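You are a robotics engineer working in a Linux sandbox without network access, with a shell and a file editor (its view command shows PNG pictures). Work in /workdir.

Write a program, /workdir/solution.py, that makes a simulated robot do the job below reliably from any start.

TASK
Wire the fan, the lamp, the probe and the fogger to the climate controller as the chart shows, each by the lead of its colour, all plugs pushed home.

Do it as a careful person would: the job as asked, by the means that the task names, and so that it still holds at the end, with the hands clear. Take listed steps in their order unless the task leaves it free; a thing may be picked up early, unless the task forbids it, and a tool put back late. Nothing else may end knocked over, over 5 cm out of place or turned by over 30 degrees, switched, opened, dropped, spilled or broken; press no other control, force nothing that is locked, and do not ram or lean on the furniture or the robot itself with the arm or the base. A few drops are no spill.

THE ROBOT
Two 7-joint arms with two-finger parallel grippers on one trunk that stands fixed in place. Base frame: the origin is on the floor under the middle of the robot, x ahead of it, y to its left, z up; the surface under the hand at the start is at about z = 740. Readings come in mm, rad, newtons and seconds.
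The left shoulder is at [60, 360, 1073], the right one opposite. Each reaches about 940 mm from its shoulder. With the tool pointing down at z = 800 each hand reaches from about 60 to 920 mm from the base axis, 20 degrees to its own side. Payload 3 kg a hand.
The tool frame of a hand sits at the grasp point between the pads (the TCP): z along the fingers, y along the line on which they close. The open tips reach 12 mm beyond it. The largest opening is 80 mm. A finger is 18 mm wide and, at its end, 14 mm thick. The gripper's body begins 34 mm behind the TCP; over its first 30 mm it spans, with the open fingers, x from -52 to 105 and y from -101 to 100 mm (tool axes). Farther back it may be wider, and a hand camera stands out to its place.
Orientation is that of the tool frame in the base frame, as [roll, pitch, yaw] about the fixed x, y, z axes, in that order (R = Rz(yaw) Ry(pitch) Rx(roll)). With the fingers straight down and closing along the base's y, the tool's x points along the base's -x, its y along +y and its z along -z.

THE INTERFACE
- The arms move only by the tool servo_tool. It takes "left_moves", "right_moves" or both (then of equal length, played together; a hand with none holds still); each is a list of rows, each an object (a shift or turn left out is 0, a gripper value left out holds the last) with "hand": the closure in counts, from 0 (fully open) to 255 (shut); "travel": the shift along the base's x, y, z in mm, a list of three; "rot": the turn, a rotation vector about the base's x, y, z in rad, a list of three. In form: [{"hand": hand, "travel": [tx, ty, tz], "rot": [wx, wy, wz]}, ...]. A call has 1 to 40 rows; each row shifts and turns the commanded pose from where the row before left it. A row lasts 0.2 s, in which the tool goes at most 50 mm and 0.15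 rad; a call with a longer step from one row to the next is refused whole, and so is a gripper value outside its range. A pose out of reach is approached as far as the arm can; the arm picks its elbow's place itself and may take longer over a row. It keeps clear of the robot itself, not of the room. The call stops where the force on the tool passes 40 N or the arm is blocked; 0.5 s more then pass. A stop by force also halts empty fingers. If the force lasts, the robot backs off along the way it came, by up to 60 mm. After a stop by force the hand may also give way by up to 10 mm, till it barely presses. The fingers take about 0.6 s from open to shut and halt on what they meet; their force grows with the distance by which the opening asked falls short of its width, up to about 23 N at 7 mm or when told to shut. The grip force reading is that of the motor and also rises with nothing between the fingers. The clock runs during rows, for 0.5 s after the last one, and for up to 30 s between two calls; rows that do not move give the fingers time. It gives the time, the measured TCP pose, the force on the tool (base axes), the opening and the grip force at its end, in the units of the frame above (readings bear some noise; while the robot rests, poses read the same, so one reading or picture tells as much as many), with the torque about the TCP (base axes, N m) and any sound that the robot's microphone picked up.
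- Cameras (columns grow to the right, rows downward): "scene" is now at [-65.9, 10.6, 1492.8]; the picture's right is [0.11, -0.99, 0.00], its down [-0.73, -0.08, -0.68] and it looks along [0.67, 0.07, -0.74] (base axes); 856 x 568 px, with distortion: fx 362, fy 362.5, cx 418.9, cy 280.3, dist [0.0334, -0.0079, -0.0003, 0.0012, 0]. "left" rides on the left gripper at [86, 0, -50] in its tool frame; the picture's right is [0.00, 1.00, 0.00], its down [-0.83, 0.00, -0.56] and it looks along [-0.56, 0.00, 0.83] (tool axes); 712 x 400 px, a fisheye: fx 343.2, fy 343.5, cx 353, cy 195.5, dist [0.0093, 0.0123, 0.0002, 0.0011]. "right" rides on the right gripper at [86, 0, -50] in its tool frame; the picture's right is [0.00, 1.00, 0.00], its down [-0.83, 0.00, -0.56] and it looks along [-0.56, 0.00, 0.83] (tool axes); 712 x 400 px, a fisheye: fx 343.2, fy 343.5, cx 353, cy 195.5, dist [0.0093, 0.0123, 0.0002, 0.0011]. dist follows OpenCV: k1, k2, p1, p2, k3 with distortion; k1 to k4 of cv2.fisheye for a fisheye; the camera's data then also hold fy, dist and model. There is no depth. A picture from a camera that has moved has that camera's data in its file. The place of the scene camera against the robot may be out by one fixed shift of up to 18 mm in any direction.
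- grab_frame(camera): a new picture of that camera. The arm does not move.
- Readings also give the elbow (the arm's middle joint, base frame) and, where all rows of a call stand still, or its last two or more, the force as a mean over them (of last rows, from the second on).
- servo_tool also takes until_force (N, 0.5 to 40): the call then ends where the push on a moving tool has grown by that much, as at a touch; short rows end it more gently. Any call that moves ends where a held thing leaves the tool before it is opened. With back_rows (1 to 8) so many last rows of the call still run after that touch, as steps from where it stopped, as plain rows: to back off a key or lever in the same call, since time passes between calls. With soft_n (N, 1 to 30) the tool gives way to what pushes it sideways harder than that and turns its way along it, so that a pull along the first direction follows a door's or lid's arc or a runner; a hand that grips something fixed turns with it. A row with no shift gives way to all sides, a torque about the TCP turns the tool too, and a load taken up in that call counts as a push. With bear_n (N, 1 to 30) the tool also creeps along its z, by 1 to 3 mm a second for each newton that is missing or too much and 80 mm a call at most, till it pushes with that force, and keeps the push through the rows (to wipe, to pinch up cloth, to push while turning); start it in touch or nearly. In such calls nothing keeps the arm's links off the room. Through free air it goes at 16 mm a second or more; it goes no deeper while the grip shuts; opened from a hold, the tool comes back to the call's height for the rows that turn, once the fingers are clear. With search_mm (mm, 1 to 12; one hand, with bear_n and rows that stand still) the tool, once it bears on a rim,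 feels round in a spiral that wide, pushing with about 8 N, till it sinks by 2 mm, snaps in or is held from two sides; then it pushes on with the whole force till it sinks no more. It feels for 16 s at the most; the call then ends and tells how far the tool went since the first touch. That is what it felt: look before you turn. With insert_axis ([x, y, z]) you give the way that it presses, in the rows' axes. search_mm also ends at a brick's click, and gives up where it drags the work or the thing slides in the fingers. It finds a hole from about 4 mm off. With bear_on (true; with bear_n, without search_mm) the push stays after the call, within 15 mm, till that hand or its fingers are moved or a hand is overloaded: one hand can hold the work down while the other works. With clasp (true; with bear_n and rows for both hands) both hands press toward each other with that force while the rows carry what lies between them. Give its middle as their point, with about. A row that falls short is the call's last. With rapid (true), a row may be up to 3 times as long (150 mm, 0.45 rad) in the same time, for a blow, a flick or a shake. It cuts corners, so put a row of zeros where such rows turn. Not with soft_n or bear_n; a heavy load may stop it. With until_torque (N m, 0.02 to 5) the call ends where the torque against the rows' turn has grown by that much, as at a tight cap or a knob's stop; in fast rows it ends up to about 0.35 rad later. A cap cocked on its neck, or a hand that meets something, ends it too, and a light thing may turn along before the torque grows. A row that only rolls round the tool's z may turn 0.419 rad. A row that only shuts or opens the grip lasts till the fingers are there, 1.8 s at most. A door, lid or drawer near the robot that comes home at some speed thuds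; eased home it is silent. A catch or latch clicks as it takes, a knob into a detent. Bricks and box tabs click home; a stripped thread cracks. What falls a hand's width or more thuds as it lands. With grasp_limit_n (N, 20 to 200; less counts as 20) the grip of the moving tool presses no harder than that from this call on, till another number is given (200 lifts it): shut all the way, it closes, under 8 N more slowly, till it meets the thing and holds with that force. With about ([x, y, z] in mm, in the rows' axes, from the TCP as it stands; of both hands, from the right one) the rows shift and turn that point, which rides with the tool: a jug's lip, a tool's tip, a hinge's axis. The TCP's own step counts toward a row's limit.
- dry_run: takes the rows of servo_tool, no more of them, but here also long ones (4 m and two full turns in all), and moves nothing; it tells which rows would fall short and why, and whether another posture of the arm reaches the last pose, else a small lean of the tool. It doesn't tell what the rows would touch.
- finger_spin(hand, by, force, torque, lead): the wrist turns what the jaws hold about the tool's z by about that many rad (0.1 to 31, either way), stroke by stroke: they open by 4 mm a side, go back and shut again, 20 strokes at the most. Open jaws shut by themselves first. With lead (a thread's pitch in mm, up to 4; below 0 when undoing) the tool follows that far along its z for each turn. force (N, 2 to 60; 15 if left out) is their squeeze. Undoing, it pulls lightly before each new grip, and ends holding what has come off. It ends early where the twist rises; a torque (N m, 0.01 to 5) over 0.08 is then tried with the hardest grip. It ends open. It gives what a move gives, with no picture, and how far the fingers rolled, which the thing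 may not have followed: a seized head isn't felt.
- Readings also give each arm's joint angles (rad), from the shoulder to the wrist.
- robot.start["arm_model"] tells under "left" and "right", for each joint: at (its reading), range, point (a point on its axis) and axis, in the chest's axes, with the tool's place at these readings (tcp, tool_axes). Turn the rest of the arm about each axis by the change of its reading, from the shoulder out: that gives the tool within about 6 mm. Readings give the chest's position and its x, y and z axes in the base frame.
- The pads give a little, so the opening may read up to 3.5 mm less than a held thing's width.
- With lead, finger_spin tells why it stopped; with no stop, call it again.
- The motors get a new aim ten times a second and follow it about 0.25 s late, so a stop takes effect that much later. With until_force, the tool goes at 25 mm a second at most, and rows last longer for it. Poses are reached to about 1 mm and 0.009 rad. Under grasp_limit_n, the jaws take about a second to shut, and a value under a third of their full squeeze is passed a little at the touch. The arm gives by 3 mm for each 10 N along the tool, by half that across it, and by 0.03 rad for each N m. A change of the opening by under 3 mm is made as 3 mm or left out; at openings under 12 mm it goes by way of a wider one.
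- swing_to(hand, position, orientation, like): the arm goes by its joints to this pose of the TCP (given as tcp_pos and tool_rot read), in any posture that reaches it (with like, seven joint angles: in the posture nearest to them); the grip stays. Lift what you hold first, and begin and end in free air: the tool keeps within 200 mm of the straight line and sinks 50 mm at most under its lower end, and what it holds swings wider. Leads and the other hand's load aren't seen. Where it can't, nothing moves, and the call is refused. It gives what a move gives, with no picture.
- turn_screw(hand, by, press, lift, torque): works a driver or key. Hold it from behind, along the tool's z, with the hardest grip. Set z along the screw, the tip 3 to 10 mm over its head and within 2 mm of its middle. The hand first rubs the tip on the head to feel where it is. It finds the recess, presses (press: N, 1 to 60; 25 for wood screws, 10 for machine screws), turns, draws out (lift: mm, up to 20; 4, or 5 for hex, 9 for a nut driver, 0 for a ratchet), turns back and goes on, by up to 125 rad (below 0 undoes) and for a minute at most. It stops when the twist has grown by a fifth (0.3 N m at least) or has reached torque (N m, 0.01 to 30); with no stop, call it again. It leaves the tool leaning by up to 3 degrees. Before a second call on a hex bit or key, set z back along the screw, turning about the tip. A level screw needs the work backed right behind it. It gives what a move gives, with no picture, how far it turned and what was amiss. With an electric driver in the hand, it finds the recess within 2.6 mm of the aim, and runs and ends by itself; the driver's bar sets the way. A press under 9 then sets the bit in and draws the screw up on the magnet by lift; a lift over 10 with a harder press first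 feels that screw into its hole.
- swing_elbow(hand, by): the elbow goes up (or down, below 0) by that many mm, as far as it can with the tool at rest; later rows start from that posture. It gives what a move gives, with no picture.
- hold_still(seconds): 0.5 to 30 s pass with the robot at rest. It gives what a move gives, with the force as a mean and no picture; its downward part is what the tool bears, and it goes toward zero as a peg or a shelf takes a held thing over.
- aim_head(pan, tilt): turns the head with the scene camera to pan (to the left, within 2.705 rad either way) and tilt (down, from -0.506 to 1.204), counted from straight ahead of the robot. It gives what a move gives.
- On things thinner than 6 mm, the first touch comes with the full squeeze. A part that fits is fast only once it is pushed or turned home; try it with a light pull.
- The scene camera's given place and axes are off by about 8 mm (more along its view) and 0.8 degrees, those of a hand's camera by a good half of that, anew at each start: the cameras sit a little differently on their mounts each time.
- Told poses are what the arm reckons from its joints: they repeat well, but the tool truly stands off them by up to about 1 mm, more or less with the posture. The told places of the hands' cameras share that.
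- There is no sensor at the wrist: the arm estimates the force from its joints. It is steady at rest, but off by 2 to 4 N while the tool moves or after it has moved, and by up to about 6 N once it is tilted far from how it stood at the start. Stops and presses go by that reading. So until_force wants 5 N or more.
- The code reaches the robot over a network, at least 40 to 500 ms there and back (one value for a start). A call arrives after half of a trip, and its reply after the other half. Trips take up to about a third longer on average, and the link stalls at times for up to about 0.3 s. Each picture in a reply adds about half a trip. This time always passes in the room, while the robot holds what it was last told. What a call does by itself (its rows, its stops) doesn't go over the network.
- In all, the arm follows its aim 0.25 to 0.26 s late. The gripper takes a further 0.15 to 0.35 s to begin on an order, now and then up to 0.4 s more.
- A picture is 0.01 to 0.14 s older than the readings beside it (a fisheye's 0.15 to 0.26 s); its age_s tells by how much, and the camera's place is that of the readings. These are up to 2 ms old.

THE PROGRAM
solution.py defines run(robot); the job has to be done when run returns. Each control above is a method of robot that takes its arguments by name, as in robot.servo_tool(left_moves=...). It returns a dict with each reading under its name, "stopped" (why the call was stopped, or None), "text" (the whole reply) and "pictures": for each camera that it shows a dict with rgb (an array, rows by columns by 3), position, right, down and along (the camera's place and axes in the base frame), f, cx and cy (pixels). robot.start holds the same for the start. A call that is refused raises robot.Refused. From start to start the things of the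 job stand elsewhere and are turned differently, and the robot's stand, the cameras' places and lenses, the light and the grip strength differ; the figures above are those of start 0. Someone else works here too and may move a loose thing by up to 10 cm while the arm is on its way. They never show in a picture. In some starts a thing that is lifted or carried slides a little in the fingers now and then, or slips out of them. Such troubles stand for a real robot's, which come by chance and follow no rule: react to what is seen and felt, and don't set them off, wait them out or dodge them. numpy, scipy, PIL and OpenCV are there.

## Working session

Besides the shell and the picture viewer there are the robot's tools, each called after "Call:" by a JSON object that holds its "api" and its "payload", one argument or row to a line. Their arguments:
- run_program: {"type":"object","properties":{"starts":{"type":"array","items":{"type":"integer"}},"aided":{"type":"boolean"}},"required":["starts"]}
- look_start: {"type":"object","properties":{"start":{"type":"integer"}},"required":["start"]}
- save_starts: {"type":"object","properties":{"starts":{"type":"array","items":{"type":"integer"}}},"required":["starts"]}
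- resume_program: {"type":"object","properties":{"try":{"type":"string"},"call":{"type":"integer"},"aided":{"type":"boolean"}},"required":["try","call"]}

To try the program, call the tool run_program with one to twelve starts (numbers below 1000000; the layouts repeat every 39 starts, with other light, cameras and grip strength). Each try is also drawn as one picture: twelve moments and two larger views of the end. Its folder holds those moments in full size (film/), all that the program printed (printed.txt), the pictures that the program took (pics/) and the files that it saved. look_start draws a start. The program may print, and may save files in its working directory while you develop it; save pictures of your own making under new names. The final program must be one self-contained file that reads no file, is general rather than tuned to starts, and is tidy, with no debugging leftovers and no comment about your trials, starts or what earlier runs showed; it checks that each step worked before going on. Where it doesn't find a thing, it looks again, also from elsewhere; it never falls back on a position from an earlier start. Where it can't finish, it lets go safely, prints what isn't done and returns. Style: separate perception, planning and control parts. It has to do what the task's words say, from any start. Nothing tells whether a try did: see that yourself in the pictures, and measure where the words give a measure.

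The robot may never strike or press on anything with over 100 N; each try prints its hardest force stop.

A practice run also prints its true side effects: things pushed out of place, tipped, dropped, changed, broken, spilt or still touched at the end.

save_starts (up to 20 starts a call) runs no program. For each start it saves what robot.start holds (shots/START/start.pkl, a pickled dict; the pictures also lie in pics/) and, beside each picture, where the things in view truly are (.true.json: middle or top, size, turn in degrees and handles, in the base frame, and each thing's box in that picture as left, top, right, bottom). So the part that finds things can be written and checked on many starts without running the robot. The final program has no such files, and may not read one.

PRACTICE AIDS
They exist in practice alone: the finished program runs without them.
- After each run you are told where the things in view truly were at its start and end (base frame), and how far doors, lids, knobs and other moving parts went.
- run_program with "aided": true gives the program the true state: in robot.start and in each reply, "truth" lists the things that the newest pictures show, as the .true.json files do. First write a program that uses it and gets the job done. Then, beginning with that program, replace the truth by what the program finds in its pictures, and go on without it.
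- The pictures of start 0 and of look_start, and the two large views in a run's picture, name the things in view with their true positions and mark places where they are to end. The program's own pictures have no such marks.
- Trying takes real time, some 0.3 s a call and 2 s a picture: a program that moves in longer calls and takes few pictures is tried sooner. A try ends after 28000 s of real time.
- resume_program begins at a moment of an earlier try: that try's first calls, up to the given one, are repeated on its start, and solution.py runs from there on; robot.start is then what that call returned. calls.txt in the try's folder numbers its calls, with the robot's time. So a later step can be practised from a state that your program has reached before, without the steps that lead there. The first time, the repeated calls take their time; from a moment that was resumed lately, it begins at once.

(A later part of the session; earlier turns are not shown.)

View /workdir/view/a.png

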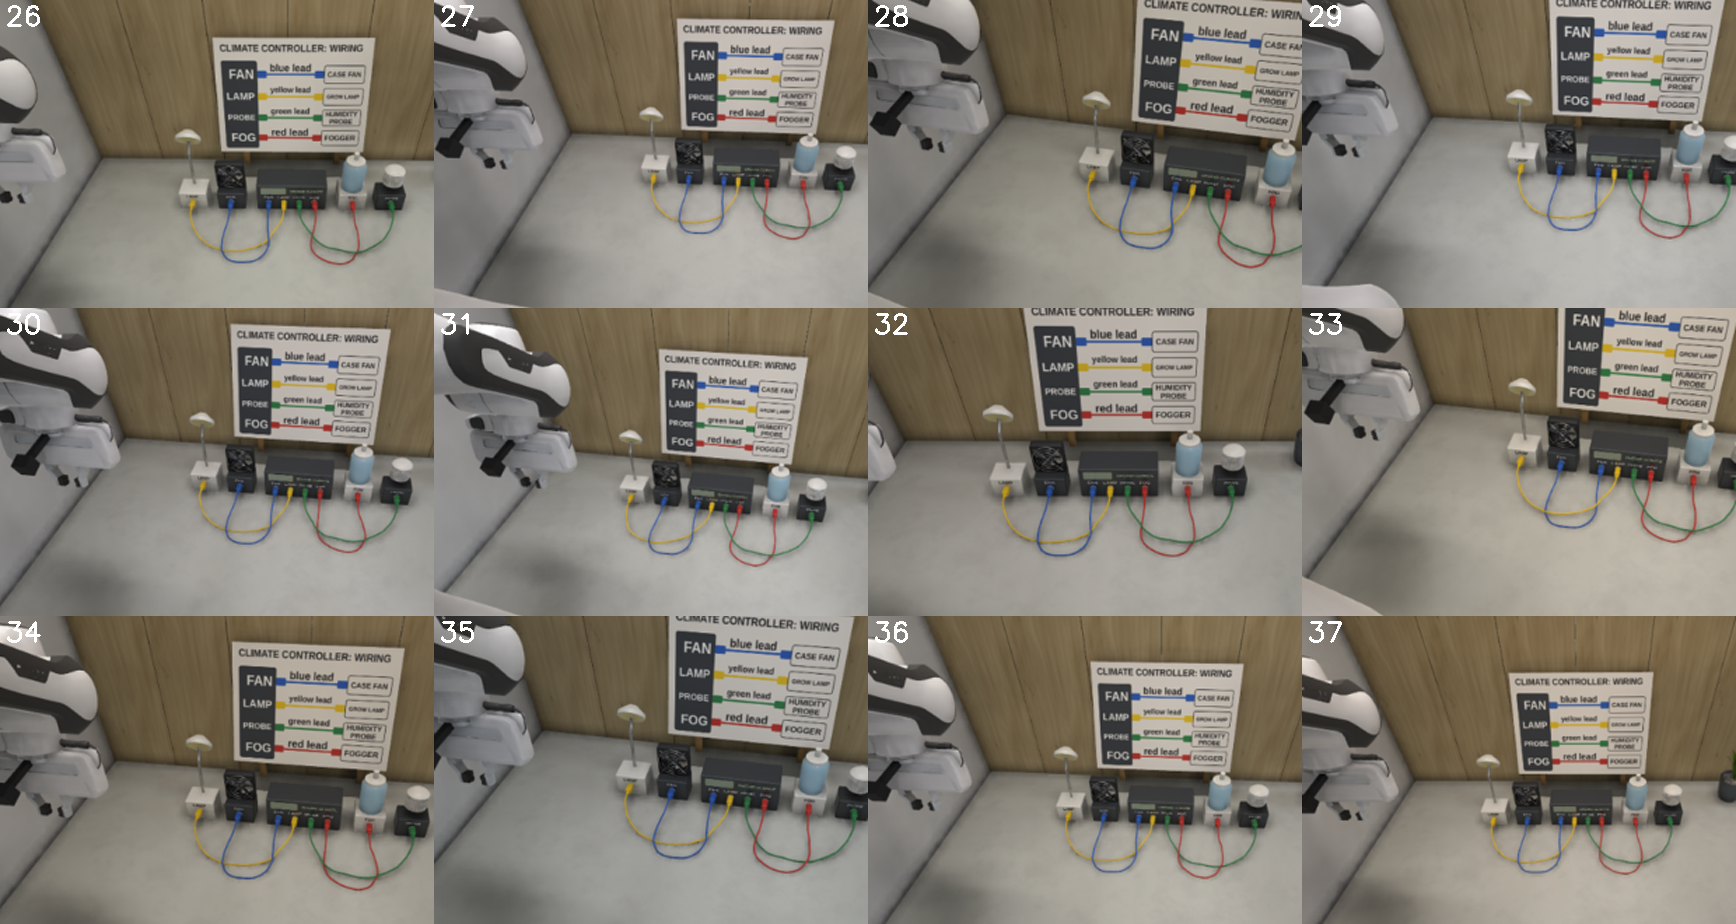

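View /workdir/view/b.png

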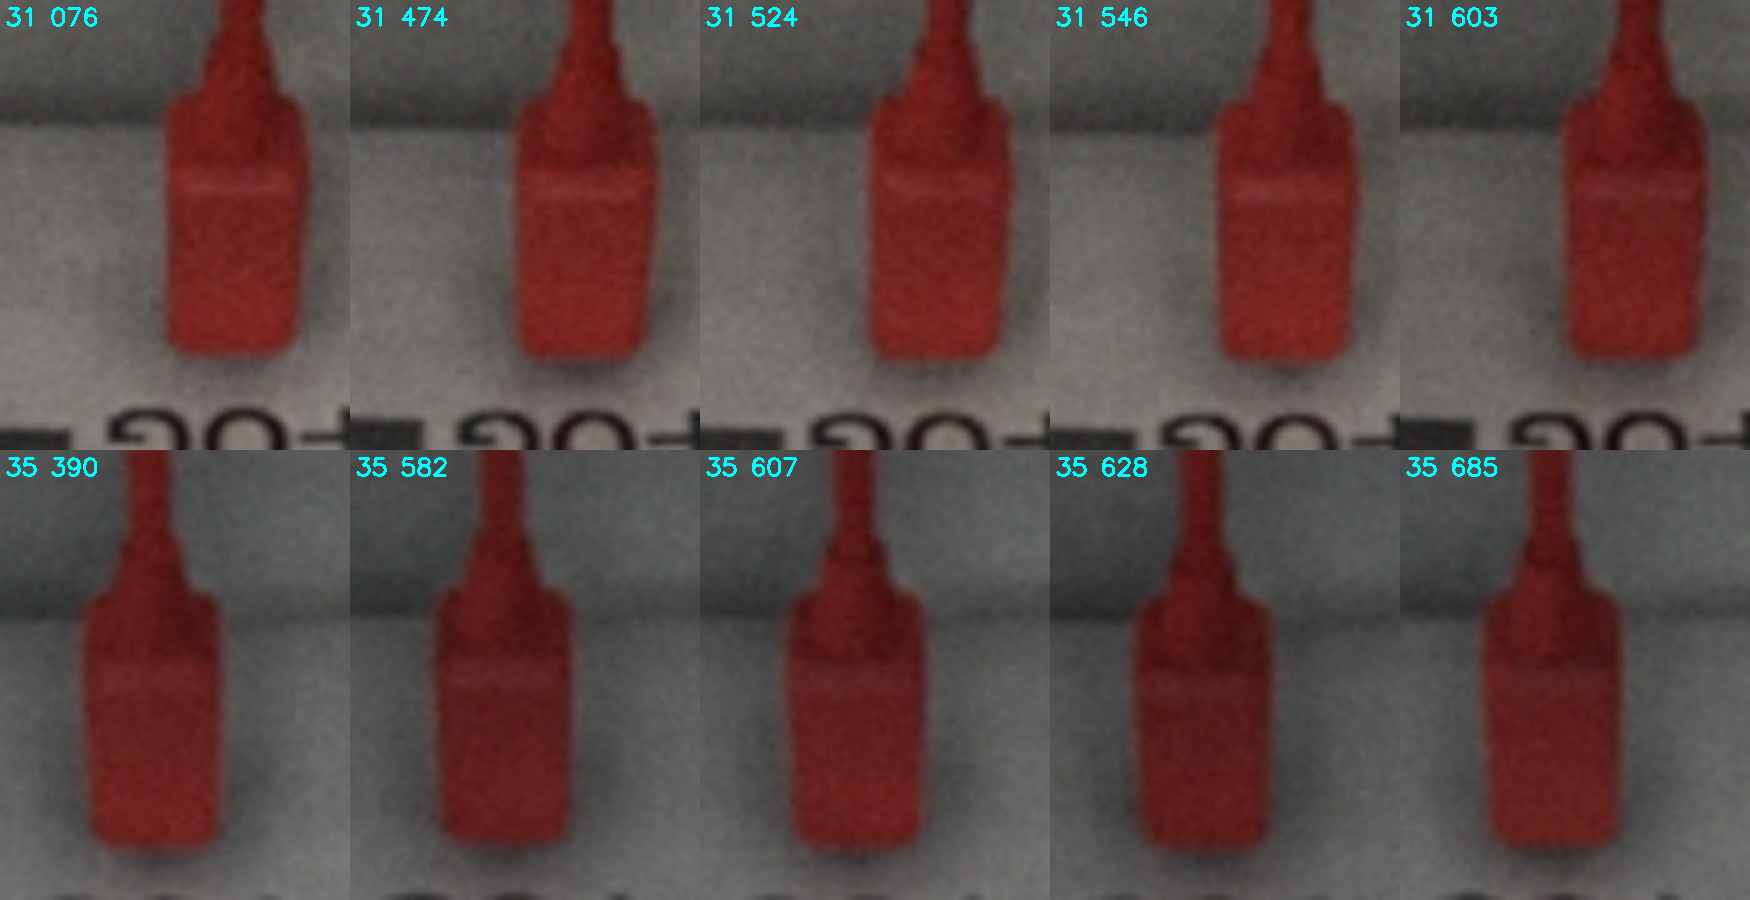

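Call:
{"api": "run_program", "payload": {
  "starts": [38]
}}

```text
start 38: the program ran to its end; ended at 949 s after 556 calls; force stops 0; side effects: none; picture: runs/036_start38/film.png
truly, at the start (base frame, mm): blue lead middle [454.0, -20.0, 743.0]; blue plug middle [586.0, -19.0, 747.0], turned -117.0 degrees; blue plug middle [532.0, -126.0, 747.0], turned -117.0 degrees; yellow lead middle [559.0, 188.0, 745.0]; yellow plug middle [667.0, 241.0, 747.0], turned -95.0 degrees; yellow plug middle [685.0, 124.0, 747.0], turned -93.0 degrees; green lead middle [528.0, 318.0, 744.0]; green plug middle [624.0, 418.0, 747.0], turned -66.0 degrees; green plug middle [656.0, 303.0, 747.0], turned -69.0 degrees; red lead middle [574.0, 135.0, 743.0]; red plug middle [701.0, 174.0, 747.0], turned -100.0 degrees; red plug middle [680.0, 56.0, 747.0], turned -100.0 degrees; stock orchid middle [886.0, -434.0, 858.0], turned -70.0 degrees
truly, at the end (base frame, mm): blue lead middle [604.0, 214.0, 754.0]; blue plug middle [721.0, 265.0, 772.0], turned -90.0 degrees; blue plug middle [721.0, 156.0, 772.0], turned -90.0 degrees; yellow lead middle [619.0, 243.0, 753.0]; yellow plug middle [721.0, 375.0, 772.0], turned -90.0 degrees; yellow plug middle [721.0, 112.0, 772.0], turned -90.0 degrees; green lead middle [618.0, -64.0, 757.0]; green plug middle [723.0, 68.0, 772.0], turned -90.0 degrees; green plug middle [723.0, -195.0, 772.0], turned -90.0 degrees; red lead middle [604.0, -31.0, 753.0]; red plug middle [721.0, 24.0, 772.0], turned -90.0 degrees; red plug middle [721.0, -85.0, 772.0], turned -90.0 degrees
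All four leads are wired.
```

```bash
cd /workdir && md5sum solution.py runs/035_start26/solution.py && cat runs/034_*/printed.txt runs/035_*/printed.txt | sort | uniq -c
```

```text
6e59e21130c36fd9e61b73c080458d2f  solution.py
6e59e21130c36fd9e61b73c080458d2f  runs/035_start26/solution.py
     16 All four leads are wired.
      2 red lead: its plug has come loose in the device socket FOG
```

View /workdir/runs/036_start38/film.png

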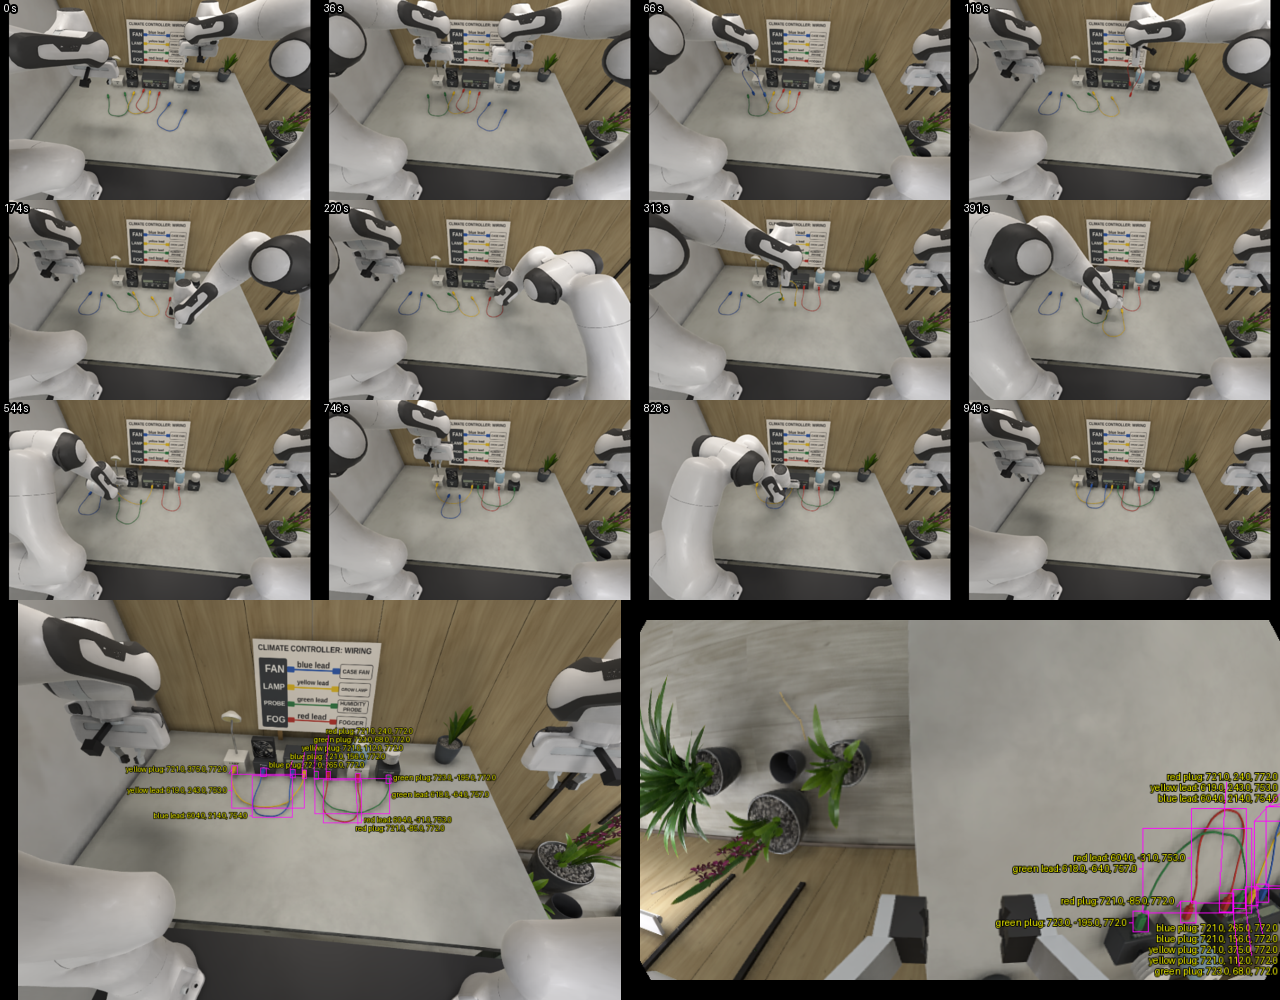

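```bash
cd /workdir && md5sum solution.py && wc -l solution.py && python3 -m py_compile solution.py && echo compiled && grep -nE "open\(|pickle|np\.load|imread|imwrite|truth|\.save\(" solution.py; grep -nE "^(import|from) " solution.py; ls runs | tail -20
```

```text
6e59e21130c36fd9e61b73c080458d2f  solution.py
1740 solution.py
compiled
11:import copy
12:import itertools
13:from collections import Counter
14:from dataclasses import dataclass, field
16:import cv2
17:import numpy as np
18:from scipy import ndimage
19:from scipy.optimize import least_squares, linear_sum_assignment
20:from scipy.spatial import ConvexHull, KDTree
21:from scipy.spatial.transform import Rotation
033_start97
033_start98
033_start99
034_start101
034_start102
034_start103
034_start117
035_start26
035_start27
035_start28
035_start29
035_start30
035_start31
035_start32
035_start33
035_start34
035_start35
035_start36
035_start37
036_start38
```

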